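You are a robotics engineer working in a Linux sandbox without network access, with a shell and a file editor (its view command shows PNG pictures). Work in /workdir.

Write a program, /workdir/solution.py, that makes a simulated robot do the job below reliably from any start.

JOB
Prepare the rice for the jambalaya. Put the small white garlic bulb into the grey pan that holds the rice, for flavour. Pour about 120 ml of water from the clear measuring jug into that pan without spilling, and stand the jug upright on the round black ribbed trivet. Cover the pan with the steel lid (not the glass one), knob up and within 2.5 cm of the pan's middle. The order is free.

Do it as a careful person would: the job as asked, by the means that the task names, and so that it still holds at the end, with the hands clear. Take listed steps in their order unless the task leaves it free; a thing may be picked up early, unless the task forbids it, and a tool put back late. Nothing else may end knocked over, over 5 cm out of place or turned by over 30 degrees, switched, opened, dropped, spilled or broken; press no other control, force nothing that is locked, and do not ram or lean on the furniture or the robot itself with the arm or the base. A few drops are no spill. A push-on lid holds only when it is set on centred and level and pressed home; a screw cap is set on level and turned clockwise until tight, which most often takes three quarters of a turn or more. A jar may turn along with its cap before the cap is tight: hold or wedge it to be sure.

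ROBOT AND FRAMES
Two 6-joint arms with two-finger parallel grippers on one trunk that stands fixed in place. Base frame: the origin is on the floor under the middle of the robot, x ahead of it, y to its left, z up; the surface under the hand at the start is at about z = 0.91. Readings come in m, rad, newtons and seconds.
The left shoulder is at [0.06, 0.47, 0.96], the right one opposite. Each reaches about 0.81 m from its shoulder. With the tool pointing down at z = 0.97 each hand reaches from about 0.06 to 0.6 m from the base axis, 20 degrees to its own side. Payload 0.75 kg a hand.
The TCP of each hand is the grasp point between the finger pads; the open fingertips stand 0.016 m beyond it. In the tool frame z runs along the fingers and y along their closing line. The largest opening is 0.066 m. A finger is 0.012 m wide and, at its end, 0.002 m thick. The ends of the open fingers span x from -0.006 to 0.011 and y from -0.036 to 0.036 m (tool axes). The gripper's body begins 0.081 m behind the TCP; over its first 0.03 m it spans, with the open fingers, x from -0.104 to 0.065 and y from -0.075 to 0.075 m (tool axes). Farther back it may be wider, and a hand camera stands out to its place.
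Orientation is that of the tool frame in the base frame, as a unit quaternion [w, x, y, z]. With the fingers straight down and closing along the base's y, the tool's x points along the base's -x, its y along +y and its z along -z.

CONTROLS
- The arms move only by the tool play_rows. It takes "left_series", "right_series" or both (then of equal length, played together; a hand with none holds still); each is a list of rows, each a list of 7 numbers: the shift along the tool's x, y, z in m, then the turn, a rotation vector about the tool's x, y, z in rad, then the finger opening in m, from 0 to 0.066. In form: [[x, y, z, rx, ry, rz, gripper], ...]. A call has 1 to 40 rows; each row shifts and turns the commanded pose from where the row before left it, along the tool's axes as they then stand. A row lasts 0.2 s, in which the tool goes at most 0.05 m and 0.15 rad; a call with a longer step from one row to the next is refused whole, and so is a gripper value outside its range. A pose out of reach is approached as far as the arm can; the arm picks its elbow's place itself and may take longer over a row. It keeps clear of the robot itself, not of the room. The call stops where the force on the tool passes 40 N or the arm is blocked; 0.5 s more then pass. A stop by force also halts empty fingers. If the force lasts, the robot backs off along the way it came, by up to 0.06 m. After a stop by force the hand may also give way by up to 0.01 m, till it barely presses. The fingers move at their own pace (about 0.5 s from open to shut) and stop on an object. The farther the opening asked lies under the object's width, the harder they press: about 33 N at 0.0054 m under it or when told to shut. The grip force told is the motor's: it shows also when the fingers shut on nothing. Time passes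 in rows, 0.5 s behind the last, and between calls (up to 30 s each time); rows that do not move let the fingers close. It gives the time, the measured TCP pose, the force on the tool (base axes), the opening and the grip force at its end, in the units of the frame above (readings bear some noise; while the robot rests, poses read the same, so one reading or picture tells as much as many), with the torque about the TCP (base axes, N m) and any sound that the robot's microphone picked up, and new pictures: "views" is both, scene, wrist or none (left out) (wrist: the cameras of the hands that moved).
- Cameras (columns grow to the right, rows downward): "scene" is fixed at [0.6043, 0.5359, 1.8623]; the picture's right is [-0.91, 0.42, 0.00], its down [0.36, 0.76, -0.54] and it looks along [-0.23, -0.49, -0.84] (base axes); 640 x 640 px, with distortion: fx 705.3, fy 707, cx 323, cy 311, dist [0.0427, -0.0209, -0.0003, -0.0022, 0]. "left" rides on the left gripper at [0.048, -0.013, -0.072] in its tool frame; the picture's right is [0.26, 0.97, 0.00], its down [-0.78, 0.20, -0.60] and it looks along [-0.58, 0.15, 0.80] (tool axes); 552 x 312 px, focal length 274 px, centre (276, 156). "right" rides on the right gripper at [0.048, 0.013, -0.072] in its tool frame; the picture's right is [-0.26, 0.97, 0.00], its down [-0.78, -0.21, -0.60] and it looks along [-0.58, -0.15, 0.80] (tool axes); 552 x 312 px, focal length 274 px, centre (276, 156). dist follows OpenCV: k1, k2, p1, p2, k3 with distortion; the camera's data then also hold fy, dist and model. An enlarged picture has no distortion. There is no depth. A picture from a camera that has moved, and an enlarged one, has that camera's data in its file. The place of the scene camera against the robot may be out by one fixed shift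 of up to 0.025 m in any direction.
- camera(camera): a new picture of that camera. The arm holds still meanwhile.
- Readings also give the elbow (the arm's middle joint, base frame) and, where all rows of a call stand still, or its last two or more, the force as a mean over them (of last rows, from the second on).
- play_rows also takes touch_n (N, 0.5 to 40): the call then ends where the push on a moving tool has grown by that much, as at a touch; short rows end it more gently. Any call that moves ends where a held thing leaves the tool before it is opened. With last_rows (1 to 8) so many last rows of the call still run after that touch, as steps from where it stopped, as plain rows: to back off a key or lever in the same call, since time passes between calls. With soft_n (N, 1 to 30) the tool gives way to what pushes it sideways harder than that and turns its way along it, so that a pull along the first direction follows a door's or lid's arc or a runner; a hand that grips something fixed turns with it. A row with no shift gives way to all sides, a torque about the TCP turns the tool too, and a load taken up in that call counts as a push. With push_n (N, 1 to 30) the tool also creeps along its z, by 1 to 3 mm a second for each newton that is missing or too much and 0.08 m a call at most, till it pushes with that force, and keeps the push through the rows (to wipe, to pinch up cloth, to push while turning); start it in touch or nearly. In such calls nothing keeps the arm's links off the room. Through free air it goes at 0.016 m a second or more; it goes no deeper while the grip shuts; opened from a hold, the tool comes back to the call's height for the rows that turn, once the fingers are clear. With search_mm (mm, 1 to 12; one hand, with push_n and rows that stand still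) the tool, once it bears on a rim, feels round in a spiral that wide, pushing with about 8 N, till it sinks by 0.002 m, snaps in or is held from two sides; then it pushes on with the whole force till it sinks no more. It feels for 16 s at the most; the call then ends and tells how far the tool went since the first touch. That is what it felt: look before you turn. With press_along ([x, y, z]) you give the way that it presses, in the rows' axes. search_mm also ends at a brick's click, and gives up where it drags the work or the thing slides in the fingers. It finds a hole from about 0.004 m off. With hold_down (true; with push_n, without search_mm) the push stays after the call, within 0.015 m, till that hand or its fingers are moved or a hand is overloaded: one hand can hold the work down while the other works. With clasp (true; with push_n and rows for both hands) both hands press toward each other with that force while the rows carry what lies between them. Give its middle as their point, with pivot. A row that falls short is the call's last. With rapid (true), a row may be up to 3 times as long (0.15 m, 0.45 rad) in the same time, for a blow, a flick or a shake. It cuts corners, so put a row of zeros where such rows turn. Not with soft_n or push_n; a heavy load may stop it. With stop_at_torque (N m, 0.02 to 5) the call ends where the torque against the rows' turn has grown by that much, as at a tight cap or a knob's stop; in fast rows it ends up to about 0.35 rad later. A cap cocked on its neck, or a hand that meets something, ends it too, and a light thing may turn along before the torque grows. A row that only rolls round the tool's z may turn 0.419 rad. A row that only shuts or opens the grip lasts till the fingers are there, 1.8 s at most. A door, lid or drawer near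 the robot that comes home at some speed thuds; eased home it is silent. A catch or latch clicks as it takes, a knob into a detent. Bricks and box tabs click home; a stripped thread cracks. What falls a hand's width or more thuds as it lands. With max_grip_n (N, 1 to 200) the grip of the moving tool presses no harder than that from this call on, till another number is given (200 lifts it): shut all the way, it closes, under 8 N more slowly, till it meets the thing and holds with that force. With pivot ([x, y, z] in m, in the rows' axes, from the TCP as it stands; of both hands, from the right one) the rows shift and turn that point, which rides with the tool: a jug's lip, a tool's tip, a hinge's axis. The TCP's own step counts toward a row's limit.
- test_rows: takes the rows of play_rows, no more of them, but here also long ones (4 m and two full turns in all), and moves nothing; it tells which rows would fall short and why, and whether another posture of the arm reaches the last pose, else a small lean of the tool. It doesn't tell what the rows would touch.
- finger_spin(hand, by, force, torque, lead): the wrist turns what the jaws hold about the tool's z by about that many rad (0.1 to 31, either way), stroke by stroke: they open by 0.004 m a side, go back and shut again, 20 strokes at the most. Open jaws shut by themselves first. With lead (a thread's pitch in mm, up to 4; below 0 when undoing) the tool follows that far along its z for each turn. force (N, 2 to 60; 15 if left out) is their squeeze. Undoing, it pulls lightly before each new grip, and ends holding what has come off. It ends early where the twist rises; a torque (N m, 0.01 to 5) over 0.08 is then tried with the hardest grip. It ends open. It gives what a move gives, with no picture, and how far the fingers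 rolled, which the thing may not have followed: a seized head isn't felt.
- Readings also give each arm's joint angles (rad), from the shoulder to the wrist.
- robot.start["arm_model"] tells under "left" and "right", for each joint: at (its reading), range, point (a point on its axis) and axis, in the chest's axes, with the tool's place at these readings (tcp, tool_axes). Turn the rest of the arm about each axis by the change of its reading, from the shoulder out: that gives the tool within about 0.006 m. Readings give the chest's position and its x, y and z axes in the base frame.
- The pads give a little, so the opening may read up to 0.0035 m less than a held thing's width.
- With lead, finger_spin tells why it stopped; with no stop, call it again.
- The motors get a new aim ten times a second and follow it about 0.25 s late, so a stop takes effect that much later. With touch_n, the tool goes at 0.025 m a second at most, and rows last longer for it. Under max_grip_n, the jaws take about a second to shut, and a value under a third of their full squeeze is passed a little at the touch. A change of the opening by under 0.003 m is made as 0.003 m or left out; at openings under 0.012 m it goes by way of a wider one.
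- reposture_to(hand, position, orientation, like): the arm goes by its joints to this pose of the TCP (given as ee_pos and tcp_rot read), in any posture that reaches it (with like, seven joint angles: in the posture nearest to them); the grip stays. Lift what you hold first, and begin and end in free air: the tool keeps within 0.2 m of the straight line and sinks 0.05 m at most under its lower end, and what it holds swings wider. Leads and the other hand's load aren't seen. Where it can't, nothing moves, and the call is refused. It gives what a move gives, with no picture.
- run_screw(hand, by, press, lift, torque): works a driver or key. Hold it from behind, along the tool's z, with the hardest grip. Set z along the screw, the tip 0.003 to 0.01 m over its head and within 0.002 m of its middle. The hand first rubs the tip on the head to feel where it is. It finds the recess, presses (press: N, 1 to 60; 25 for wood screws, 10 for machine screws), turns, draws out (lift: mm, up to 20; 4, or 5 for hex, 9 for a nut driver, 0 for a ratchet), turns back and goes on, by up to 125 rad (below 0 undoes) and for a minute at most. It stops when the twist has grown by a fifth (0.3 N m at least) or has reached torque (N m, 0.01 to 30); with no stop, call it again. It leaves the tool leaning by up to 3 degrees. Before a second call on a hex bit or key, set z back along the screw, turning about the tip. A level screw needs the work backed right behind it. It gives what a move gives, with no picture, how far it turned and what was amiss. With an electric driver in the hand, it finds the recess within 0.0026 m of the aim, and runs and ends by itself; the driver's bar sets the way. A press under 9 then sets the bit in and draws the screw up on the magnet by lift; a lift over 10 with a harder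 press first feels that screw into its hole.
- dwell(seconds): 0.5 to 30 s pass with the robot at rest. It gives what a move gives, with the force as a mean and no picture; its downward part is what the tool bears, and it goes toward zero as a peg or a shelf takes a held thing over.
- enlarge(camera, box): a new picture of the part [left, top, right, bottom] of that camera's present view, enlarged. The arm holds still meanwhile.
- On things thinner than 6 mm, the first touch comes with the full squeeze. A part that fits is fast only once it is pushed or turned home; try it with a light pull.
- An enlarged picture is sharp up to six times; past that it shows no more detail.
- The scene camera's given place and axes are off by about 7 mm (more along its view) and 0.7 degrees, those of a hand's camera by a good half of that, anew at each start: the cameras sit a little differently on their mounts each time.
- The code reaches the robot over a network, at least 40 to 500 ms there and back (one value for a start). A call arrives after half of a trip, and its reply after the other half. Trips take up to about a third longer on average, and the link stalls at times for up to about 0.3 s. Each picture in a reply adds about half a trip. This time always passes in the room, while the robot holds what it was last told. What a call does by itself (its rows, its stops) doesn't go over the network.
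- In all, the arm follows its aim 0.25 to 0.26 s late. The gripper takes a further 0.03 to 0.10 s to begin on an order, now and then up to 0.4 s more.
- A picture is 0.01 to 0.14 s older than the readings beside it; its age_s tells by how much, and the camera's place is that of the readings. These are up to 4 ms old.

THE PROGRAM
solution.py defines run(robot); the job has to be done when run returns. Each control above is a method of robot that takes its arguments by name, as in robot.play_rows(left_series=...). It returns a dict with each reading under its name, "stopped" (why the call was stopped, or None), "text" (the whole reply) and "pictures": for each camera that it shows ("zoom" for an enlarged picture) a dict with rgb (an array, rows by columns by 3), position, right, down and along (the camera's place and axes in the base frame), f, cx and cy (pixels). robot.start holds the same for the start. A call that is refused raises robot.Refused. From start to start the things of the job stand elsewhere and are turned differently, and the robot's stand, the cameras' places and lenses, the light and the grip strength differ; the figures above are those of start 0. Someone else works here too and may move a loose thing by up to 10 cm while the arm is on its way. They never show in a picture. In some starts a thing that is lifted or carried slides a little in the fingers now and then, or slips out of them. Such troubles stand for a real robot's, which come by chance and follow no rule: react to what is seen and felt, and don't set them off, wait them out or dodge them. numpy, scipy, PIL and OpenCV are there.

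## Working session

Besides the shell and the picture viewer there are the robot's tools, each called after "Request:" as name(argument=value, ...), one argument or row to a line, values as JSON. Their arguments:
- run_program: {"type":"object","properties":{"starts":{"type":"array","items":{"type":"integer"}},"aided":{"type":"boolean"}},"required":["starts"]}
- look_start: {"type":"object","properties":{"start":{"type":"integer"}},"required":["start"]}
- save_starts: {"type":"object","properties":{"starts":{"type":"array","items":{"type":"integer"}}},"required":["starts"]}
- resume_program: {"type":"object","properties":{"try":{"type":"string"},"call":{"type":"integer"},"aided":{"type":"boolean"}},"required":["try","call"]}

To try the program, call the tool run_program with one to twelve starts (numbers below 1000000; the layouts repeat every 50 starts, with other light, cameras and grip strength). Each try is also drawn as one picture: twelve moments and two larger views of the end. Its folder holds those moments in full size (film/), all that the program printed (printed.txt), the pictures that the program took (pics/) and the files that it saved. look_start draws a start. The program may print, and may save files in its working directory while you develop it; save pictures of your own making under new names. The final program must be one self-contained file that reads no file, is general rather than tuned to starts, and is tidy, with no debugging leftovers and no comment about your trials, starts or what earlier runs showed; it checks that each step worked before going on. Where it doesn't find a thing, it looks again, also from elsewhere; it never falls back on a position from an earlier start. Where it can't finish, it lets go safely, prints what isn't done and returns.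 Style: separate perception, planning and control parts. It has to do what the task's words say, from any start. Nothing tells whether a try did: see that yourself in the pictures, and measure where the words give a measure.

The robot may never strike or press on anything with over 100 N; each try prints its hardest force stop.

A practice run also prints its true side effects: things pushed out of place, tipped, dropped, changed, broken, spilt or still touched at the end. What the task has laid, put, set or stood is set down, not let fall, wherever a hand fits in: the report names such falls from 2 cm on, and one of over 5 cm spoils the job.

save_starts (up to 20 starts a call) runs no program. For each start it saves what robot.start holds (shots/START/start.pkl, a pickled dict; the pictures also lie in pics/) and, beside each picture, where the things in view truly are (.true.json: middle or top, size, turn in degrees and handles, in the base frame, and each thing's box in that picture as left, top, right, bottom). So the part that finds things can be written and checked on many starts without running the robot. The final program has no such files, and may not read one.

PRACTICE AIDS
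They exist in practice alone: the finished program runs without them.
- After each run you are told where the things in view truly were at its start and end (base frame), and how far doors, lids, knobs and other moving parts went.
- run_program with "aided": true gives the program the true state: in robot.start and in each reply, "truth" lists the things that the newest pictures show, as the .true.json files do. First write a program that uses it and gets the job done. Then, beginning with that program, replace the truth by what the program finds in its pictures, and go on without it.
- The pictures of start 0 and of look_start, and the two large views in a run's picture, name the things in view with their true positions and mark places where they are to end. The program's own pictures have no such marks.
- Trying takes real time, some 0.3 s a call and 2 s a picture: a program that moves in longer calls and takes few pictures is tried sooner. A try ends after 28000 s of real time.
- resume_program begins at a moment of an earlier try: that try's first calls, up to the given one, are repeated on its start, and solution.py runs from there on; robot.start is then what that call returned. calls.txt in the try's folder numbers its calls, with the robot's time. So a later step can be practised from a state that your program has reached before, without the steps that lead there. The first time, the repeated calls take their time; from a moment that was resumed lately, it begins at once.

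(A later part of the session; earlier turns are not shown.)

```bash
cd /workdir; ls; wc -l src/*; cat build.sh
```

```text
build.sh
dev
pics
runs
shots
solution.py
src
start0
tab.py
tab2.py
  107 src/p0_head.py
  208 src/p1_engine.py
  182 src/p2_shapes.py
  286 src/p3_find.py
  175 src/p4_world.py
  501 src/p5_plan.py
  259 src/p6_arm.py
  395 src/p7_job.py
 2113 total
#!/bin/sh
# build.sh            -> final solution.py ; build.sh dev [extra files] -> with logging wrapper
cd /workdir
if [ "$1" = dev ]; then shift; cat src/p*.py dev/wrap.py "$@" > solution.py; else cat src/p*.py > solution.py; fi
python3 -c "import ast;ast.parse(open('/workdir/solution.py').read())"
```

```bash
cd /workdir; cat src/p0_head.py src/p1_engine.py src/p2_shapes.py
```

```text
"""Prepare the rice: water and garlic into the pan, jug onto the trivet, steel lid on the pan.

The file has four parts: perception (outline models fitted to pictures), planning (arm
kinematics and choice of poses), control (motion of one arm) and the job itself.
Lengths are in metres, angles in radians and volumes in millilitres.
"""
import re
from dataclasses import dataclass
from functools import cached_property, lru_cache
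from itertools import product

import cv2
import numpy as np
from scipy.spatial.transform import Rotation

COUNTER = 0.91
UP = np.array([0.0, 0.0, 1.0])
rad = np.radians


class Trouble(Exception):
    """The job cannot be carried on."""


class Setback(Trouble):
    """A step went wrong in a way that another attempt may mend."""


def unit(vector):
    return np.asarray(vector, float) / np.linalg.norm(vector)


def turn(rotvec):
    return cv2.Rodrigues(np.asarray(rotvec, float))[0]


def rotvec_of(rotation):
    return Rotation.from_matrix(rotation).as_rotvec()


def yawed(angle):
    return turn(UP * angle)


def level_direction(angle):
    return np.array([np.cos(angle), np.sin(angle), 0.0])


def bearing(vector):
    return np.arctan2(vector[1], vector[0])


def wrapped(angle):
    return (angle + np.pi) % (2 * np.pi) - np.pi


def righting(rotation):
    """The least turn that stands a frame's z upright."""
    axis = np.cross(rotation[:, 2], UP)
    return turn(axis * np.arccos(np.clip(rotation[2, 2], -1, 1)) / max(np.linalg.norm(axis), 1e-9))


def level_distance(a, b):
    return np.hypot(a[0] - b[0], a[1] - b[1])


@dataclass(frozen=True)
class Pose:
    """A place and an orientation; calling it takes points from its frame to the outer one."""
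    at: np.ndarray
    axes: np.ndarray

    def __call__(self, points):
        return np.asarray(points) @ self.axes.T + self.at

    def __matmul__(self, other):
        return Pose(self(other.at), self.axes @ other.axes)

    def inverse(self):
        return Pose(-self.axes.T @ self.at, self.axes.T)

    def shifted(self, shift):
        return Pose(self.at + shift, self.axes)

    def advanced(self, distance):
        return self.shifted(self.axes[:, 2] * distance)

    def turned(self, rotation, pivot):
        return Pose(pivot + rotation @ (self.at - pivot), rotation @ self.axes)

    def towards(self, other, share):
        swing = rotvec_of(other.axes @ self.axes.T)
        return Pose(self.at + share * (other.at - self.at), turn(share * swing) @ self.axes)

    def gap_to(self, other):
        """Distance and angle to another pose."""
        return np.linalg.norm(other.at - self.at), np.linalg.norm(rotvec_of(other.axes @ self.axes.T))

    @property
    def yaw(self):
        return bearing(self.axes[:, 0])

    @property
    def tilt(self):
        return np.arccos(np.clip(self.axes[2, 2], -1, 1))


# ======================================================================================
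# Perception: pictures and outline fitting
# ======================================================================================

GROUP = 4  # neighbouring outline points that are judged together


class View:
    """One picture, with the camera that took it."""

    def __init__(self, picture, camera=None):
        self.rgb = picture["rgb"].astype(np.float32)
        self.height, self.width = self.rgb.shape[:2]
        self.camera = camera or self.reported_camera(picture)
        self.focal = np.array([picture["f"], picture.get("fy", picture["f"])])
        self.centre = np.array([picture["cx"], picture["cy"]]) - 0.5
        self.distortion = picture.get("dist")
        self.usable = np.zeros((self.height, self.width), np.float32)
        self.usable[3:-3, 3:-3] = 1
        grey = self.rgb.mean(axis=2)
        red, green, blue = np.moveaxis(self.rgb, 2, 0)
        self.layers = {"light": np.log(grey + 25),
                       "teal": (0.75 * green + 0.25 * blue - red) / (grey + 40),
                       "warm": (red - blue) / (grey + 40)}
        self.slopes = {}

    @staticmethod
    def reported_camera(picture):
        axes = np.column_stack([picture["right"], picture["down"], picture["along"]])
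        return Pose(np.array(picture["position"], float), Rotation.from_matrix(axes).as_matrix())

    def project(self, points):
        local = (points - self.camera.at) @ self.camera.axes
        flat = local[..., :2] / np.maximum(local[..., 2:], 1e-3)
        if self.distortion is not None:
            k1, k2, p1, p2, k3 = self.distortion
            x, y = np.moveaxis(np.clip(flat, -1.2, 1.2), -1, 0)
            r2 = x * x + y * y
            gain = r2 * (k1 + r2 * (k2 + r2 * k3))
            flat = flat + np.stack([x * gain + 2 * p1 * x * y + p2 * (r2 + 2 * x * x),
                                    y * gain + 2 * p2 * x * y + p1 * (r2 + 2 * y * y)], axis=-1)
        return flat * self.focal + self.centre

    def place_of(self, pixel, height):
        """Where the ray through a pixel passes a height."""
        ray = self.camera.axes @ [*((pixel - self.centre) / self.focal), 1.0]
        return self.camera.at + ray * (height - self.camera.at[2]) / min(ray[2], -1e-3)

    def pixels_per_metre(self, point):
        return self.focal[0] / max((point - self.camera.at) @ self.camera.axes[:, 2], 0.02)

    @staticmethod
    def sample(image, pixels):
        rows = pixels.reshape(-1, pixels.shape[-2], 2).astype(np.float32)
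        parts = [cv2.remap(image, rows[i:i + 30000], None, cv2.INTER_LINEAR) for i in range(0, len(rows), 30000)]
        return np.concatenate(parts).reshape(pixels.shape[:-1] + image.shape[2:])

    def shows(self, pixels):
        return self.sample(self.usable, pixels) > 0.99

    def frames(self, points, margin):
        """Which points lie in the picture or within a margin around it."""
        pixels, size = self.project(points), np.array([self.width, self.height])
        return (np.abs(pixels - size / 2) < size / 2 + margin).all(axis=-1)

    def hide(self, points):
        """Ignore the part of the picture that a convex body covers."""
        ahead = points[(points - self.camera.at) @ self.camera.axes[:, 2] > 0.01]
        if len(ahead) > 2:
            hull = cv2.convexHull(np.clip(self.project(ahead), -5000, 5000).round().astype(np.int32))
            cv2.fillConvexPoly(self.usable, hull, 0)
            cv2.polylines(self.usable, [hull], True, 0, 7)

    def slope(self, layer, blur, pixels, normals):
        """First and second derivative of a layer across an outline, in units of the blur."""
        if (layer, blur) not in self.slopes:
            smooth = cv2.GaussianBlur(self.layers[layer], (0, 0), blur)
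            dy, dx = np.gradient(smooth)
            xx = cv2.Sobel(smooth, -1, 2, 0, ksize=1)
            yy = cv2.Sobel(smooth, -1, 0, 2, ksize=1)
            self.slopes[layer, blur] = (np.dstack([dx, dy]) * (2.5 * blur),
                                        np.dstack([xx, np.gradient(dx, axis=0), yy]) * (2.5 * blur ** 2))
        first, second = (self.sample(image, pixels) for image in self.slopes[layer, blur])
        nx, ny = normals[..., 0], normals[..., 1]
        return (first[..., 0] * nx + first[..., 1] * ny,
                second[..., 0] * nx * nx + 2 * second[..., 1] * nx * ny + second[..., 2] * ny * ny)

    def contrast(self, kind, blur, pixels, normals, pool=lambda values: values):
        """How well the picture shows an edge of this kind; 1 is just distinct."""
        step, bend = map(pool, self.slope("light", blur, pixels, normals))
        if kind == "dark inside":
            return np.maximum(step, 0) / 0.2
        if kind == "finger":
            return np.maximum(step, -0.7 * step) / 0.11
        if kind == "step":
            return np.abs(step) / 0.06
        if kind == "glint":
            return np.maximum(-bend, 0) / 0.03
        if kind == "glass":
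            return np.hypot(step, bend) / 0.03
        if kind == "water":
            fading = -pool(self.slope("teal", blur, pixels, normals)[0])
            return np.maximum(fading / 0.02 + np.minimum(np.abs(step), 0.15) / 0.15, 0)
        fading = -pool(self.slope("warm", blur, pixels, normals)[0])
        return np.maximum(fading / 0.03 + np.minimum(np.abs(step), 0.3) / 0.2, 0)


def clarity(contrast):
    return contrast ** 2 / (1 + contrast ** 2)


def outward(pixels):
    """Normals of a pictured curve; they point out of a circle that runs anticlockwise seen from above."""
    tangent = np.gradient(pixels, axis=-2)
    tangent /= np.linalg.norm(tangent, axis=-1, keepdims=True) + 1e-9
    return np.stack([-tangent[..., 1], tangent[..., 0]], axis=-1)


def match(view, curves, blur, shifts, rotations=np.eye(3), stride=GROUP):
    """Mean clarity of an outline, given as (kind, points) pairs, in each of many places."""
    total, shown, count = 0, 0, 0
    for kind, points in curves:
        pixels = view.project(points[::stride] @ np.swapaxes(rotations, -1, -2) + shifts[:, None])
        visible = view.shows(pixels)
        total = total + (clarity(view.contrast(kind, blur, pixels, outward(pixels))) * visible).sum(axis=1)
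        shown = shown + visible.sum(axis=1)
        count += pixels.shape[1]
    return total / np.maximum(shown, 0.6 * count)


def peaks(places, scores, apart, count):
    """The best places that lie apart from each other."""
    scores, found = scores.copy(), []
    for _ in range(min(count, len(scores))):
        best = np.argmax(scores)
        if scores[best] > 0:
            found.append(places[best])
        scores[np.linalg.norm(places - places[best], axis=1) < apart] = 0
    return found


def nearest_edges(view, kind, pixels, normals, reach, blur):
    """For each group of outline points: how far across it the best edge lies, and its clarity."""
    across = np.arange(-np.ceil(2 * reach + 1), np.ceil(2 * reach + 1) + 0.1, 0.5 * blur)
    probes = pixels[:, None] + normals[:, None] * across[:, None]

    def pool(values):
        return values.reshape(-1, GROUP, len(across)).mean(axis=1)

    contrast = view.contrast(kind, blur, probes, normals[:, None], pool)
    visible = pool(view.shows(probes)) == 1
    left, middle, right = contrast[:, :-2], contrast[:, 1:-1], contrast[:, 2:]
    summit = (middle > left) & (middle >= right) & visible[:, 1:-1]
    merit = summit * middle / (2 + middle) * np.exp(-0.5 * (across[1:-1] / reach) ** 2)
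    chosen = np.arange(len(merit)), merit.argmax(axis=1)
    left, middle, right = left[chosen], middle[chosen], right[chosen]
    fine = np.clip(0.5 * (right - left) / np.maximum(2 * middle - left - right, 1e-9), -0.5, 0.5)
    in_sight = visible[:, len(across) // 2]
    return across[1:-1][chosen[1]] + fine * 0.5 * blur, clarity(middle) * summit[chosen] * in_sight, in_sight


@dataclass
class Sighting:
    pose: Pose
    support: float  # the share of the visible outline that lies on clear edges
    shown: float  # the share of the outline that is in the picture
    snugness: float  # like the support, but counting only edges that lie right on the outline

    @property
    def merit(self):
        return self.support * min(1.0, self.shown / 0.6)

    def beats(self, least):
        """Whether the support is enough; the less is shown, the more it takes."""
        return self.shown > 0.15 and self.support > least + 0.3 * max(0.6 - self.shown, 0)


def fit_outline(view, curves, pose, spread, reach, slack=1.0, pivot=None):
    """Shift and turn a rigid outline, given in its own frame, until it lies on edges of the picture.

    spread tells how far it is expected from pose (three shifts, three turns), reach how many
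    pixels off it may begin, and slack how many it may stay off for want of a perfect model.
    """
    points = np.concatenate([curve for _, curve in curves])
    ends = np.cumsum([len(curve) for _, curve in curves])[:-1]
    pivot = pose(points.mean(axis=0)) if pivot is None else pivot
    spread, offset = np.asarray(spread, float), np.zeros(6)

    def placed(offset):
        return pose.turned(turn(offset[3:] * spread[3:]), pivot).shifted(offset[:3] * spread[:3])

    for width in [*np.geomspace(max(reach, 1.5 * slack), 1.5 * slack, 6), 1.5 * slack]:
        pixels = view.project(placed(offset)(points))
        parts = np.split(pixels, ends)
        normals = [outward(part) for part in parts]
        edges = [nearest_edges(view, kind, part, normal, width, 2.0 if width > 4 else 1.0)
                 for (kind, _), part, normal in zip(curves, parts, normals)]
        gaps, weights, seen = (np.concatenate(part) for part in zip(*edges))
        moves = np.stack([view.project(placed(offset + 0.01 * axis)(points)) - pixels for axis in np.eye(6)])
        jacobian = (moves * np.concatenate(normals)).sum(axis=2).reshape(6, -1, GROUP).mean(axis=2).T / 0.01
        step, noise = np.zeros(6), 0.6 * width
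        for _ in range(5):
            trust = weights / (1 + ((gaps - jacobian @ step) / noise) ** 2) ** 2 / noise ** 2
            information = jacobian.T @ (jacobian * trust[:, None]) + np.eye(6)
            step = np.linalg.solve(information, jacobian.T @ (trust * gaps) - offset)
        offset += step
    shares, misfit = weights / max(seen.sum(), 1), np.abs(gaps) / slack
    return Sighting(placed(offset), shares @ (misfit < 1.5), seen.mean(), shares @ np.exp(-misfit ** 2))


# ======================================================================================
# Perception: the things of the job
# ======================================================================================
# Each outline is given in the thing's own frame (origin under its middle, z up) as seen
# from an eye in that frame. The jug's x points from its axis to its handle.

PAN_HEIGHT, PAN_MOUTH, PAN_FLANGE, PAN_FLOOR = 0.104, 0.0828, 0.0965, 0.007
LID_RADIUS, LID_EDGE, KNOB_RADIUS, KNOB_UNDERSIDE, KNOB_TOP = 0.091, 0.0088, 0.0186, 0.0452, 0.0525
TRIVET_RADIUS, TRIVET_HEIGHT = 0.09, 0.018
GARLIC_RADIUS, GARLIC_WAIST = 0.0268, 0.018
JUG_HEIGHT, JUG_FLOOR = 0.1445, 0.002
JUG_LIP = np.array([-0.071, 0.0, JUG_HEIGHT])
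JUG_MARKS = np.array([JUG_FLOOR, 0.0186, 0.0348, 0.0506, 0.0656, 0.0798, 0.0938, 0.1073, 0.1203])
ML_PER_MARK = 125


def circle(radius, height, count=192, middle=np.pi, span=2 * np.pi):
    angles = middle + span * ((np.arange(count) + 0.5) / count - 0.5)
    return np.column_stack([radius * np.cos(angles), radius * np.sin(angles), np.full(count, height)])


def line(a, b, count):
    return np.linspace(np.asarray(a, float), np.asarray(b, float), count)


def flanks(kind, eye, heights, radii):
    """The two side edges of a body of revolution."""
    slope = np.gradient(radii, heights)
    half = np.arccos(np.clip((radii + slope * (eye[2] - heights)) / np.hypot(eye[0], eye[1]), -1, 1))
    edges = []
    for side in (1, -1):
        angles = bearing(eye) + side * half
        edges.append((kind, np.column_stack([radii * np.cos(angles), radii * np.sin(angles), heights])[::side]))
    return edges


def steepness(eye, height):
    return np.arctan2(eye[2] - height, np.hypot(eye[0], eye[1]))


def pan_outline(eye):
    curves = [("dark inside", circle(PAN_MOUTH, PAN_HEIGHT)), ("step", circle(PAN_FLANGE, PAN_HEIGHT, 128))]
    if steepness(eye, 0.03) < rad(62):
        curves.append(("step", circle(0.084, 0.0303, 48, bearing(eye), 1.8)))
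    return curves


def knob_outline(eye):
    near = bearing(eye)
    curves = [("dark inside", circle(KNOB_RADIUS, KNOB_TOP, 48, near + np.pi, np.pi))]
    if steepness(eye, 0.04) > rad(68):
        return curves + [("dark inside", circle(KNOB_RADIUS, KNOB_UNDERSIDE, 48, near, np.pi))]
    curves += [("dark inside", circle(KNOB_RADIUS, KNOB_UNDERSIDE, 16, near + side * 1.1, 0.9)) for side in (1, -1)]
    if steepness(eye, 0.04) < rad(42):
        curves += flanks("dark inside", eye, np.linspace(0.026, 0.031, 8), np.full(8, 0.0104))
    return curves


def lid_outline(eye):
    return [("step", circle(LID_RADIUS, LID_EDGE))] + knob_outline(eye)


def trivet_outline(eye):
    return [("dark inside", circle(TRIVET_RADIUS, 0.0155, 96, bearing(eye) + np.pi, np.pi)),
            ("dark inside", circle(TRIVET_RADIUS, 0.0114, 96, bearing(eye), np.pi))]


def garlic_outline(eye):
    """The edge of a squat ellipsoid, without the part where the stem sticks out."""
    size = np.array([GARLIC_RADIUS, GARLIC_RADIUS, GARLIC_WAIST + 0.001])
    sight = (eye - UP * GARLIC_WAIST) / size
    inset = 1 / max(np.linalg.norm(sight), 1.5)
    across = unit(np.cross(UP, sight + [1e-6, 0, 0]))
    axes = np.column_stack([across, np.cross(unit(sight), across), unit(sight)])
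    span = 2 * np.pi - (0.9 if steepness(eye, GARLIC_WAIST) < rad(55) else 0)
    ring = circle(np.sqrt(1 - inset ** 2), inset, 96, -np.pi / 2, span)
    return [("warm", ring @ axes.T * size + UP * GARLIC_WAIST)]


def handle_middle(height):
    return np.array([0.0928 + 0.04 * height, 0.0, height])


def jug_rim():
    rim = circle(1.0, JUG_HEIGHT, 224)
    rim[:, :2] *= (0.0592 + 0.0117 * np.exp(-(np.arctan2(rim[:, 1], -rim[:, 0]) / 0.3) ** 2))[:, None]
    return rim


def jug_body(eye):
    heights = np.linspace(0.012, 0.11, 48)
    return flanks("glass", eye, heights, 0.0508 + 0.0673 * heights) + [
        ("glass", circle(0.051, -0.0005, 48, bearing(eye), 2.0))]


def jug_handle(eye):
    across = np.cross(UP, unit((eye - handle_middle(0.08)) * [1, 1, 0]))
    size = np.array([0.0063, 0.0104, 0.0])
    edge = size ** 2 * across / np.linalg.norm(size * across)
    return [("glass", line(handle_middle(0.04), handle_middle(0.115), 40) + side * edge) for side in (1, -1)]


def jug_outline(eye):
    return [("glint", jug_rim())] + jug_body(eye) + jug_handle(eye)


def round_rim(_eye):
    return [("glint", circle(0.0592, JUG_HEIGHT))]


def jug_without_heading(eye):
    return round_rim(eye) + jug_body(eye)


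def water_edge(levels, up):
    """Where water surfaces with this upward direction meet the jug's wall."""
    ring, levels = circle(1.0, 0.0), np.asarray(levels)[..., None]
    dip = -(ring @ up) / up[2]
    radii = (0.0483 + 0.0673 * levels) / (1 - 0.0673 * dip)
    return ring * radii[..., None] + UP * (levels + radii * dip)[..., None]


def water_outline(eye, level, up):
    return [("water", water_edge(level, up)), ("glass", circle(0.0486, 0.0015, 48, bearing(eye), 2.0))]


def volume_at(level):
    return np.interp(level, JUG_MARKS, ML_PER_MARK * np.arange(len(JUG_MARKS)))


def level_of(volume):
    return np.interp(volume, ML_PER_MARK * np.arange(len(JUG_MARKS)), JUG_MARKS)


def finger_corners(opening, side, depth):
    """The four corners of a finger's section at this tool z."""
    back = 0.016 - depth
    inner, outer = side * (opening / 2 + 0.0004 + 0.1 * back), side * (opening / 2 + 0.0024 + 0.42 * back)
    near, far = 0.008 + 0.21 * back, -0.0016 - 0.35 * back
    return np.array([[near, outer, depth], [near, inner, depth], [far, inner, depth], [far, outer, depth]])


def finger_outline(opening):
    curves = []
    for side in (1, -1):
        tip, root = finger_corners(opening, side, 0.016), finger_corners(opening, side, -0.008)
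        for a, b, count in [(root[0], tip[0], 48), (tip[1], tip[2], 16), (tip[2], root[2], 32)]:
            curves.append(("dark inside", line(a, b, count + 4)[2:-2][::side]))
    return curves


def finger_silhouette(eye, opening):
    """The outline of both fingertips, seen from a place in the tool frame."""
    right = unit(np.cross([0.01, 0.0, 1.0], eye))
    picture_axes, curves = np.array([right, np.cross(unit(eye), right)]), []
    for side in (1, -1):
        corners = np.concatenate([finger_corners(opening, side, depth) for depth in (0.016, -0.03)])
        hull = cv2.convexHull((1000 * corners @ picture_axes.T).astype(np.float32), returnPoints=False).ravel()
        for a, b in zip(hull, np.roll(hull, -1)):
            if min(a, b) < 4 and np.linalg.norm(picture_axes @ (corners[a] - corners[b])) > 0.004:
                curves.append(("finger", line(corners[a], corners[b], 16 if max(a, b) < 4 else 40)))
    return curves


def hand_blocks(opening):
    """The convex parts of a hand in the tool frame, fingers last, each as the four corners of two opposite faces."""
    def bar(section, half_width):
        return np.array([[[x, y, z] for x, z in section] for y in (-half_width, half_width)])

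    def box(low, high, front, back, half_width):
        return bar([(low, front), (high, front), (high, back), (low, back)], half_width)

    blocks = [box(-0.022, 0.022, -0.081, -0.113, 0.075), box(0.03, 0.065, -0.075, -0.111, 0.03),
              box(-0.033, 0.033, -0.113, -0.23, 0.033), box(-0.072, -0.033, -0.115, -0.145, 0.015),
              bar([(-0.062, -0.112), (-0.102, -0.094), (-0.113, -0.118), (-0.072, -0.137)], 0.022)]
    for side in (1, -1):
        tip, knuckle = finger_corners(opening, side, 0.016), finger_corners(opening, side, -0.035)
        root = knuckle + [[0, 0, -0.046], [0, 0, -0.046], [-0.004, 0, -0.046], [-0.004, 0, -0.046]]
        blocks += [np.array([tip, knuckle]), np.array([knuckle, root])]
    return blocks
```

```bash
cd /workdir; cat src/p3_find.py src/p4_world.py
```

```text
def colour_of(view, points):
    """Median colour of those points that the picture shows."""
    pixels = view.project(points)
    visible = view.shows(pixels)
    return np.median(view.sample(view.rgb, pixels)[visible], axis=0) + 1 if visible.sum() > 5 else None


def disc(radius, height):
    return np.concatenate([circle(radius * share, height, 24) for share in (0.35, 0.7, 1.0)])


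def tint(view, inside, around):
    """Colour of some points as a multiple of the colour of their surroundings."""
    inner, outer = colour_of(view, inside), colour_of(view, around)
    return np.ones(3) if inner is None or outer is None else inner / outer


def looks_like_pan(view, pose):
    return tint(view, pose(circle(0.075, PAN_HEIGHT)), pose(circle(0.09, PAN_HEIGHT))).mean() < 0.7


def looks_like_lid(view, pose):
    return tint(view, pose(disc(0.015, KNOB_TOP - 0.003)), pose(circle(0.05, 0.02))).mean() < 0.8


def looks_like_trivet(view, pose):
    return tint(view, pose(circle(0.086, 0.016)), pose(circle(0.115, 0.0))).mean() < 0.8


def looks_like_garlic(view, pose):
    """It is among the lightest things in the picture, and a little warmer in colour than the counter."""
    skin = pose(disc(0.016, 0.022))
    colour, (red, green, blue) = colour_of(view, skin), tint(view, skin, pose(circle(0.05, 0.0)))
    light = colour is not None and colour[1] > 0.5 * np.percentile(view.rgb[::8, ::8, 1], 85)
    return light and green > 0.6 and 1.02 < red / blue < 1.6 and red > 0.99 * green


def garlic_shows_in(view, pan):
    """Whether a smooth, light patch that is redder than the grey rim lies within the pan's mouth."""
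    rim = colour_of(view, pan(circle(0.09, PAN_HEIGHT)))
    if rim is None:
        return False
    mouth = np.zeros((view.height, view.width), np.uint8)
    cv2.fillConvexPoly(mouth, view.project(pan(circle(0.078, PAN_HEIGHT, 48))).round().astype(np.int32), 1)
    red, green, _ = np.moveaxis(cv2.GaussianBlur(view.rgb, (0, 0), 2) / rim, 2, 0)
    light = view.layers["light"]
    grain = cv2.GaussianBlur(np.abs(light - cv2.GaussianBlur(light, (0, 0), 2)), (0, 0), 2)
    patch = (mouth > 0) & (red > 1.04 * green) & (green > 0.5) & (grain < 0.06)
    return np.sqrt(patch.sum()) / view.pixels_per_metre(pan.at) > 0.014


@dataclass(frozen=True)
class Cylinder:
    x: float
    y: float
    radius: float
    top: float
    bottom: float = 0.0
    hollow: float = -1.0  # the inner radius of a tube


@dataclass(frozen=True, eq=False)
class Shape:
    name: str
    outline: callable
    slack: float  # by how much the real outline may differ from this one
    bulk: tuple  # cylinders that enclose it, the widest first
    colour_test: callable = None
    most_blur: float = 4.0  # in pixels, that its edges stand

    @property
    def radius(self):
        return self.bulk[0].radius

    @property
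    def height(self):
        return max(part.top for part in self.bulk)

    @cached_property
    def hull(self):
        return np.concatenate([circle(part.radius, z, 8 + int(200 * part.radius)) + [part.x, part.y, 0]
                               for part in self.bulk
                               for z in np.linspace(part.bottom, part.top, 2 + int((part.top - part.bottom) / 0.02))])

    def curves(self, view, pose):
        return self.outline(pose.inverse()(view.camera.at))

    def plausible(self, view, pose):
        return self.colour_test is None or self.colour_test(view, pose)


JUG_BULK = (Cylinder(0, 0, 0.06, JUG_HEIGHT, 0.09), Cylinder(0, 0, 0.0555, 0.075),
            Cylinder(-0.058, 0, 0.013, JUG_HEIGHT, 0.135), Cylinder(0.094, 0, 0.011, 0.137, 0.03))
JUG = Shape("jug", jug_outline, 0.0003, JUG_BULK)
JUG_BODY = Shape("jug", jug_without_heading, 0.0003, JUG_BULK)
JUG_RIM = Shape("jug", round_rim, 0.0004, JUG_BULK, most_blur=1.5)
PAN = Shape("pan", pan_outline, 0.0007, (Cylinder(0, 0, PAN_FLANGE, PAN_HEIGHT, hollow=PAN_MOUTH),), looks_like_pan)
LID = Shape("steel lid", lid_outline, 0.0005,
            (Cylinder(0, 0, LID_RADIUS, 0.012), Cylinder(0, 0, KNOB_RADIUS, 0.054)), looks_like_lid)
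TRIVET = Shape("trivet", trivet_outline, 0.0008, (Cylinder(0, 0, TRIVET_RADIUS, TRIVET_HEIGHT),), looks_like_trivet)
GARLIC = Shape("garlic", garlic_outline, 0.0013,
               (Cylinder(0, 0, GARLIC_RADIUS, 0.03, 0.008), Cylinder(0, 0, 0.014, 0.051)), looks_like_garlic)


def rough_scores(view, shape, pose, across, vertical):
    """Shifts of the pose within a flat box, spaced to suit the picture, and how well each fits."""
    middle = pose(UP * shape.height / 2)
    ray, distance = unit(middle - view.camera.at), np.linalg.norm(middle - view.camera.at)
    scale = view.focal[0] / distance
    blur = float(np.clip(round(shape.radius * scale / 20) / 2 + 0.5, 1.5, shape.most_blur))
    step = 1.5 * blur / scale
    side = unit(np.cross(ray, UP + [1e-3, 0, 0]))
    axes = np.array([side, np.cross(ray, side), ray])
    limits = np.array([across, across, vertical])
    steps = [step, step, min(step * distance / shape.radius, vertical / max(abs(ray[2]), 0.1))]
    ticks = [np.arange(-np.ceil(size / each), np.ceil(size / each) + 1) * each
             for size, each in zip(np.abs(axes) @ limits, steps)]
    shifts = np.stack(np.meshgrid(*ticks), axis=-1).reshape(-1, 3) @ axes
    shifts = shifts[(np.abs(shifts) <= limits).all(axis=1)]
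    shifts = shifts[view.frames(middle + shifts, shape.radius * scale)]
    if not len(shifts):
        return shifts, np.zeros(0)
    curves = [(kind, pose(points)) for kind, points in shape.curves(view, pose)]
    return shifts, match(view, curves, blur, shifts)


def likely_poses(view, shape, guesses, across, vertical, count):
    """The most promising poses in boxes around one or more guesses of the same orientation."""
    rough = [rough_scores(view, shape, guess, across, vertical) for guess in guesses]
    places = np.concatenate([guess.at + shifts for guess, (shifts, _) in zip(guesses, rough)])
    scores = np.concatenate([scores for _, scores in rough])
    return [Pose(at, guesses[0].axes) for at in peaks(places, scores, 0.4 * shape.radius, count)]


def refine(view, shape, pose, tilt, twist=1e-4, shift=(0.01, 0.01, 0.01)):
    """Fit a thing that is nearly in place; tilt and twist tell how far its orientation may be off."""
    scale = view.pixels_per_metre(pose(UP * shape.height / 2))
    slack = max(1.0, shape.slack * scale)
    spread = [*shift, tilt, tilt, twist]
    reach = 3 + shape.radius * scale * (0.04 + 0.7 * tilt)
    first = fit_outline(view, shape.curves(view, pose), pose, spread, reach, slack)
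    return fit_outline(view, shape.curves(view, first.pose), first.pose, np.multiply(spread, 0.3), 2.5, slack)


def best_of(sightings, least):
    best = max(sightings, key=lambda each: each.snugness * min(each.shown, 0.6), default=None)
    return best if best and best.beats(least) else None


def locate(view, shape, guess, across, vertical, tilt, least=0.45, swing=np.pi):
    """The best sighting of a thing in a box around a guess, or None; swing is how far a jug may be turned."""
    if shape is JUG:
        rim = locate(view, JUG_RIM, guess, across, vertical, tilt, 0.2)
        jug = rim and with_heading(view, rim.pose, swing, 0.2)
        return jug and best_of(snuggest_jug(view, jug.pose), least)
    leans = [np.zeros(3)]
    if tilt > 0.04:
        leans += [tilt * level_direction(angle) for angle in rad(np.arange(0, 360, 60))]
    guesses = [guess.turned(turn(lean), guess(UP * shape.height / 2)) for lean in leans]
    shift = np.minimum([across, across, vertical], 0.02) / 2
    sightings = [refine(view, shape, pose, min(tilt, 0.04), shift=shift)
                 for each in guesses for pose in likely_poses(view, shape, [each], across, vertical, 2)]
    return best_of(sightings, least)


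def heading_score(view, jug):
    """How well spout and handle show; the handle counts less, as other edges of the glass look like it."""
    spout, handle = [("glint", jug_rim()[92:132])], jug_handle(jug.inverse()(view.camera.at))
    return sum(weight * match(view, curves, 1.5, jug.at[None], jug.axes, stride=2)[0]
               for weight, curves in [(0.6, spout), (0.4, handle)])


def with_heading(view, body, swing=np.pi, least=0.45):
    """The whole jug, given its round body: spout and handle are tried at every heading within a swing.

    A small swing means that the heading is roughly known, and then small turns are preferred.
    """
    def turned(angle):
        return body @ Pose(np.zeros(3), yawed(angle))

    def score(angle):
        return heading_score(view, turned(angle)) * np.exp(-2 * angle ** 2 * (swing < 1))

    angles = np.arange(-swing, swing, rad(2))
    rated = []
    for angle, in peaks(angles[:, None], np.array([score(angle) for angle in angles]) + 1e-6, 0.15, 4):
        sighting = refine(view, JUG, turned(angle), 0.01, 0.04, [0.002] * 3)
        rated.append((score(angle) + sighting.snugness, sighting))
    best = max(rated, key=lambda each: each[0])[1]
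    return best if best.beats(least) else None


def with_water(view, start):
    """The jug and its water fitted together."""
    pose = fit_outline(view, JUG.curves(view, start), start, [0.003] * 3 + [0.005, 0.005, 0.03], 4).pose
    eye, level = pose.inverse()(view.camera.at), level_of(water_in(view, pose, step=0.0004))
    curves = jug_outline(eye) + water_outline(eye, level, pose.axes.T @ UP)
    return fit_outline(view, curves, pose, [0.003] * 3 + [0.007, 0.007, 0.02], 3)


def snuggest_jug(view, jug):
    """Glass shows many edges side by side, so the fit is begun from several depths and leans."""
    sightings = []
    for depths, nods in [((-0.03, -0.015, 0, 0.015, 0.03), (-1.3, 0, 1.3)), ((-0.009, 0, 0.009), (-0.9, 0.9))]:
        top = jug(UP * JUG_HEIGHT)
        ray = unit(top - view.camera.at)
        sightings += [with_water(view, jug.turned(turn(nod * unit(np.cross(ray, UP))), top).shifted(depth * ray))
                      for depth in depths for nod in rad(nods)]
        jug = max(sightings, key=lambda each: each.snugness).pose
    return sightings


def register(view, things, tcp, angle):
    """The motion that lays several things, all together, on the picture of a hand that may be turned by an angle."""
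    curves = [(kind, pose(points)) for shape, pose in things.items() for kind, points in shape.curves(view, pose)]
    curves = [(kind, points) for kind, points in curves if view.frames(points, 0).mean() > 0.15]
    if not curves:
        return None
    ticks = np.linspace(-angle, angle, 2 * int(angle / rad(2)) * 2 + 1)
    swings = np.stack(np.meshgrid(ticks, ticks, ticks[::2]), axis=-1).reshape(-1, 3) @ view.camera.axes.T
    rotations = Rotation.from_rotvec(swings).as_matrix()
    scores = match(view, curves, 3.0, tcp - rotations @ tcp, rotations)
    sightings = []
    for swing in peaks(swings, scores, rad(3), 4):
        rough = Pose(tcp - turn(swing) @ tcp, turn(swing))
        first = fit_outline(view, curves, rough, [0.005] * 3 + [0.02] * 3, 9, 2.0, tcp)
        sightings.append(fit_outline(view, curves, first.pose, [0.002] * 3 + [0.007] * 3, 3, 1.5, tcp))
    best = best_of(sightings, 0.45)
    return best if best and best.shown > 0.25 else None


def water_in(view, jug, least=80, most=700, step=0.0001):
    """The volume of water in a nearly upright jug."""
    levels = np.arange(level_of(least), level_of(most), step)
    pixels = view.project(jug(water_edge(levels, jug.axes.T @ UP)))
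    visible = view.shows(pixels)
    edges = clarity(view.contrast("water", 1.5, pixels, outward(pixels)) / 2) * visible
    scores = edges.sum(axis=1) / np.maximum(visible.sum(axis=1), 0.5 * pixels.shape[1])
    return volume_at(levels[scores.argmax()])


def spice_jars(view):
    """The places of all round yellow patches the size of a jar's cap."""
    red, green, blue = np.moveaxis(cv2.GaussianBlur(view.rgb, (0, 0), 1.0), 2, 0)
    yellow = (green > 1.5 * blue + 15) & (green > 0.66 * red) & (green < 1.05 * red) & (view.usable > 0)
    _, _, stats, middles = cv2.connectedComponentsWithStats(yellow.astype(np.uint8))
    jars = []
    for (_, _, width, height, area), middle in zip(stats[1:], middles[1:]):
        place = view.place_of(middle, COUNTER + 0.098)
        if 0.02 < np.sqrt(area) / view.pixels_per_metre(place) < 0.055 and area > 0.4 * max(width, height) ** 2:
            jars.append(place)
    return jars


def sight_fingers(view, tool, opening, across):
    """The tool's pose by its fingertips, in a picture from afar.

    That does not show their depth, so it is chosen to keep them near the expected place, above all its height.
    """
    curves = finger_silhouette(tool.inverse()(view.camera.at), opening)
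    both_show = np.concatenate([view.shows(view.project(tool(points))) for _, points in curves]).mean() > 0.7
    spread = [0.004, 0.004, 1e-4] + [0.06 if both_show else 0.015] * 3
    ticks = np.arange(-across, across + 0.001, 0.002)
    shifts, sightings = np.stack(np.meshgrid(ticks, ticks, 0.0), axis=-1).reshape(-1, 3), []
    for swing in rad([-7, 0, 7] if both_show else [0]):
        guess = tool.turned(yawed(swing), tool.at)
        scores = match(view, [(kind, guess(points)) for kind, points in curves], 3.0, shifts)
        for start in map(guess.shifted, peaks(shifts, scores, 0.005, 3)):
            sightings.append(fit_outline(view, curves, start, spread, 7, 1.5, start.at))
    best = best_of(sightings, 0.45)
    if not best:
        return None
    ray, weights = best.pose.at - view.camera.at, np.array([1, 1, 3.5])
    return best.pose.shifted(ray * ((weights * ray) @ (tool.at - best.pose.at)) / ((weights * ray) @ ray))


def camera_mount(picture, tool, opening):
    """The hand camera's pose in the tool frame, corrected by where it shows the fingers."""
    reported = tool.inverse() @ View.reported_camera(picture)
    view, curves = View(picture, reported), finger_outline(opening)
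    shifts = np.mgrid[-12:13:1.5, -12:13:1.5, -8:9:4].reshape(3, -1).T / 1000
    rough = Pose(shifts[match(view, curves, 2.0, shifts).argmax()], np.eye(3))
    fingers = fit_outline(view, curves, rough, [0.005] * 3 + [0.007] * 3, 6)
    return fingers.pose.inverse() @ reported if fingers.support > 0.5 else reported


CLEARLY_SEEN = 0.55  # a fit that is this snug is good enough to read the jug's scale by


class World:
    """Where the things stand. A thing that is in a hand has no entry."""

    def __init__(self):
        self.poses, self.clutter = {}, []
        self.water = None  # in the jug, when it last stood and was clearly seen

    def __getitem__(self, shape):
        return self.poses[shape]

    @property
    def lid_seat(self):
        return self[PAN].at + UP * (PAN_HEIGHT - LID_EDGE)

    @property
    def jug_seat(self):
        return self[TRIVET].at + UP * TRIVET_HEIGHT

    def obstacles(self, besides=None):
        """Cylinders with their tops measured from the counter."""
        return self.clutter + [
            Cylinder(*pose([part.x, part.y, 0])[:2], part.radius, part.top + pose.at[2] - COUNTER, hollow=part.hollow)
            for shape, pose in self.poses.items() if shape is not besides for part in shape.bulk]

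    def has_room_for(self, shape, place):
        return all(level_distance(pose.at, place) > other.radius + shape.radius - 0.025
                   for other, pose in self.poses.items() if other is not shape)

    def note_jars(self, view, radius):
        for place in spice_jars(view):
            known = any(level_distance(place, [jar.x, jar.y]) < 0.05 for jar in self.clutter)
            if not known and all(level_distance(place, pose.at) > shape.radius + 0.03 for shape, pose in self.poses.items()):
                self.clutter.append(Cylinder(place[0], place[1], radius, 0.106))

    def hide_others(self, view, shape, guess):
        """Ignore the pan where it stands in front of a thing on the counter, and the lid where it covers the pan."""
        if PAN in self.poses and guess.at[2] < COUNTER + 0.03 and level_distance(self[PAN].at, guess.at) > PAN_FLANGE:
            if shape is not PAN and level_distance(self[PAN].at, view.camera.at) < level_distance(guess.at, view.camera.at):
                view.hide(self[PAN](PAN.hull))
        if shape is PAN and LID in self.poses and self[LID].at[2] > COUNTER + PAN_HEIGHT / 2:
            view.hide(self[LID](LID.hull))

    def candidates(self, view, shape, vertical, tilt):
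        """Sightings of a thing anywhere on the free counter, the likeliest first."""
        for other in (PAN, LID, TRIVET):
            if other in self.poses and other is not shape:
                view.hide(self[other](other.hull))
        tiles = [Pose(np.array([x, y, COUNTER]), np.eye(3))
                 for x in (0.35, 0.55, 0.75) for y in (-0.5, -0.3, -0.1, 0.1, 0.3, 0.5)]
        poses = [pose for pose in likely_poses(view, shape, tiles, 0.1, vertical, 60)
                 if self.has_room_for(shape, pose.at) and shape.plausible(view, pose)]
        sightings = [refine(view, shape, pose, tilt) for pose in poses[:8]]
        return sorted((each for each in sightings if each.merit > 0.35), key=lambda each: -each.merit)


class SceneCamera:
    """Finds and measures things with the fixed camera. Its frame, once levelled, is the world's."""

    def __init__(self, robot, world, arms):
        self.robot, self.world, self.arms = robot, world, arms
        self.picture = robot.start["pictures"]["scene"]
        self.correction = None

    @property
    def eye(self):
        reported = np.array(self.picture["position"])
        return self.correction(reported) if self.correction else reported

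    def view_of(self, picture, depth=np.inf):
        """A picture without those parts of the arms that are nearer than a depth."""
        camera = View.reported_camera(picture)
        view = View(picture, self.correction @ camera if self.correction else camera)
        for arm in self.arms:
            for block in arm.blocks():
                if np.linalg.norm(block - self.eye, axis=1).min() < depth:
                    view.hide(block)
        return view

    def overview(self):
        self.picture = self.robot.camera(camera="scene")["pictures"]["scene"]
        return self.view_of(self.picture)

    def close_up(self, point, radius, depth=np.inf):
        whole = self.view_of(self.picture)
        half = int(np.clip(radius * whole.pixels_per_metre(point), 54, min(whole.width, whole.height) // 2))
        column, row = np.clip(whole.project(point), half, [whole.width - half, whole.height - half]).astype(int).tolist()
        box = [column - half, row - half, column + half, row + half]
        return self.view_of(self.robot.enlarge(camera="scene", box=box)["pictures"]["zoom"], depth)

    def look_at(self, shape, guess):
        middle = guess(UP * shape.height / 2)
        if shape is JUG:
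            view = self.close_up(middle, 0.145, np.linalg.norm(guess(UP * JUG_HEIGHT) - self.eye))
        else:
            view = self.close_up(middle, shape.radius + 0.03)
        self.world.hide_others(view, shape, guess)
        for arm in self.arms:
            if arm.load and arm.load.shape not in (shape, JUG):
                view.hide(arm.held(arm.load.shape.hull))
        return view

    def sight_held(self, shape, expected):
        """A view of a thing in a hand, and its sighting; it may have slid or turned in the fingers."""
        view = self.look_at(shape, expected)
        sightings = [locate(view, shape, expected, 0.022, 0.018, 0.045, swing=0.25)]
        if not (sightings[0] and sightings[0].snugness > CLEARLY_SEEN):
            sightings.append(locate(view, shape, expected, 0.045, 0.045, 0.1, swing=0.4))
        return view, best_of(filter(None, sightings), 0.45)

    def sight_tool(self, arm):
        """The pose of an empty hand as its fingertips show it, or None."""
        view = self.close_up(arm.tool.at, 0.14, depth=0)
        for block in arm.blocks()[:-4]:
            view.hide(block)
        return sight_fingers(view, arm.tool, arm.width, 0.028)

    def drift(self, shape):
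        """How far a thing has moved from its known place: infinite if it is gone, and 0 if it is out of sight."""
        known = self.world[shape]
        view = self.look_at(shape, known)
        sighting = refine(view, shape, known, 0.005, 0.02 if shape is JUG else 1e-4, [0.004] * 3)
        if sighting.shown < 0.2:
            return 0.0
        if not sighting.beats(0.35):
            return np.inf
        return level_distance(self.on_level(sighting.pose, known.at[2]).at, known.at)

    def confirm(self, shape, guess, least=0.5):
        """Take a close look at a thing that stands at about this place and at this height.

        If it is there, enter it in the world and give its pose as seen.
        """
        view = self.look_at(shape, guess)
        sighting = locate(view, shape, guess, 0.028, 0.012, 0.02, least)
        if not (sighting and shape.plausible(view, sighting.pose)):
            return None
        pose, height = (sighting.pose, guess.at[2]) if self.correction else (self.level_by(sighting.pose), COUNTER)
        self.world.poses[shape] = self.on_level(pose, height)
        if shape is JUG and sighting.snugness > CLEARLY_SEEN:
            self.world.water = water_in(view, pose)
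        return pose

    def level_by(self, standing):
        """Correct the camera's pose so that a thing stands upright on the counter."""
        rotation = righting(standing.axes)
        foot = standing.at * [1, 1, 0] + UP * COUNTER
        self.correction = Pose(foot - rotation @ standing.at, rotation)
        return self.correction @ standing

    def on_level(self, pose, height):
        """A pose stood upright, and slid along the line of sight to a height."""
        ray = pose.at - self.eye
        return Pose(pose.at + ray * (height - pose.at[2]) / ray[2], yawed(pose.yaw))

    def find(self, shape):
        """Look for a thing where it last was, then all over the picture, then all over it enlarged."""
        last = self.world.poses.pop(shape, None)
        if last and self.confirm(shape, last):
            return True
        spots = [np.array([x, y, COUNTER]) for y in (0.15, -0.15, 0.45, -0.45) for x in (0.4, 0.7)]
        if last:
            spots.sort(key=lambda spot: level_distance(spot, last.at))
        for spot in [None] + spots:
            view = self.overview() if spot is None else self.close_up(spot, 0.27)
            sought, vertical = JUG_BODY if shape is JUG else shape, 0.008 if self.correction else 0.03
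            for candidate in self.world.candidates(view, sought, vertical, 0.012)[:3 if spot is None else 1]:
                height = COUNTER if self.correction else candidate.pose.at[2]
                if self.confirm(shape, self.on_level(candidate.pose, height)):
                    return True
        return False
```

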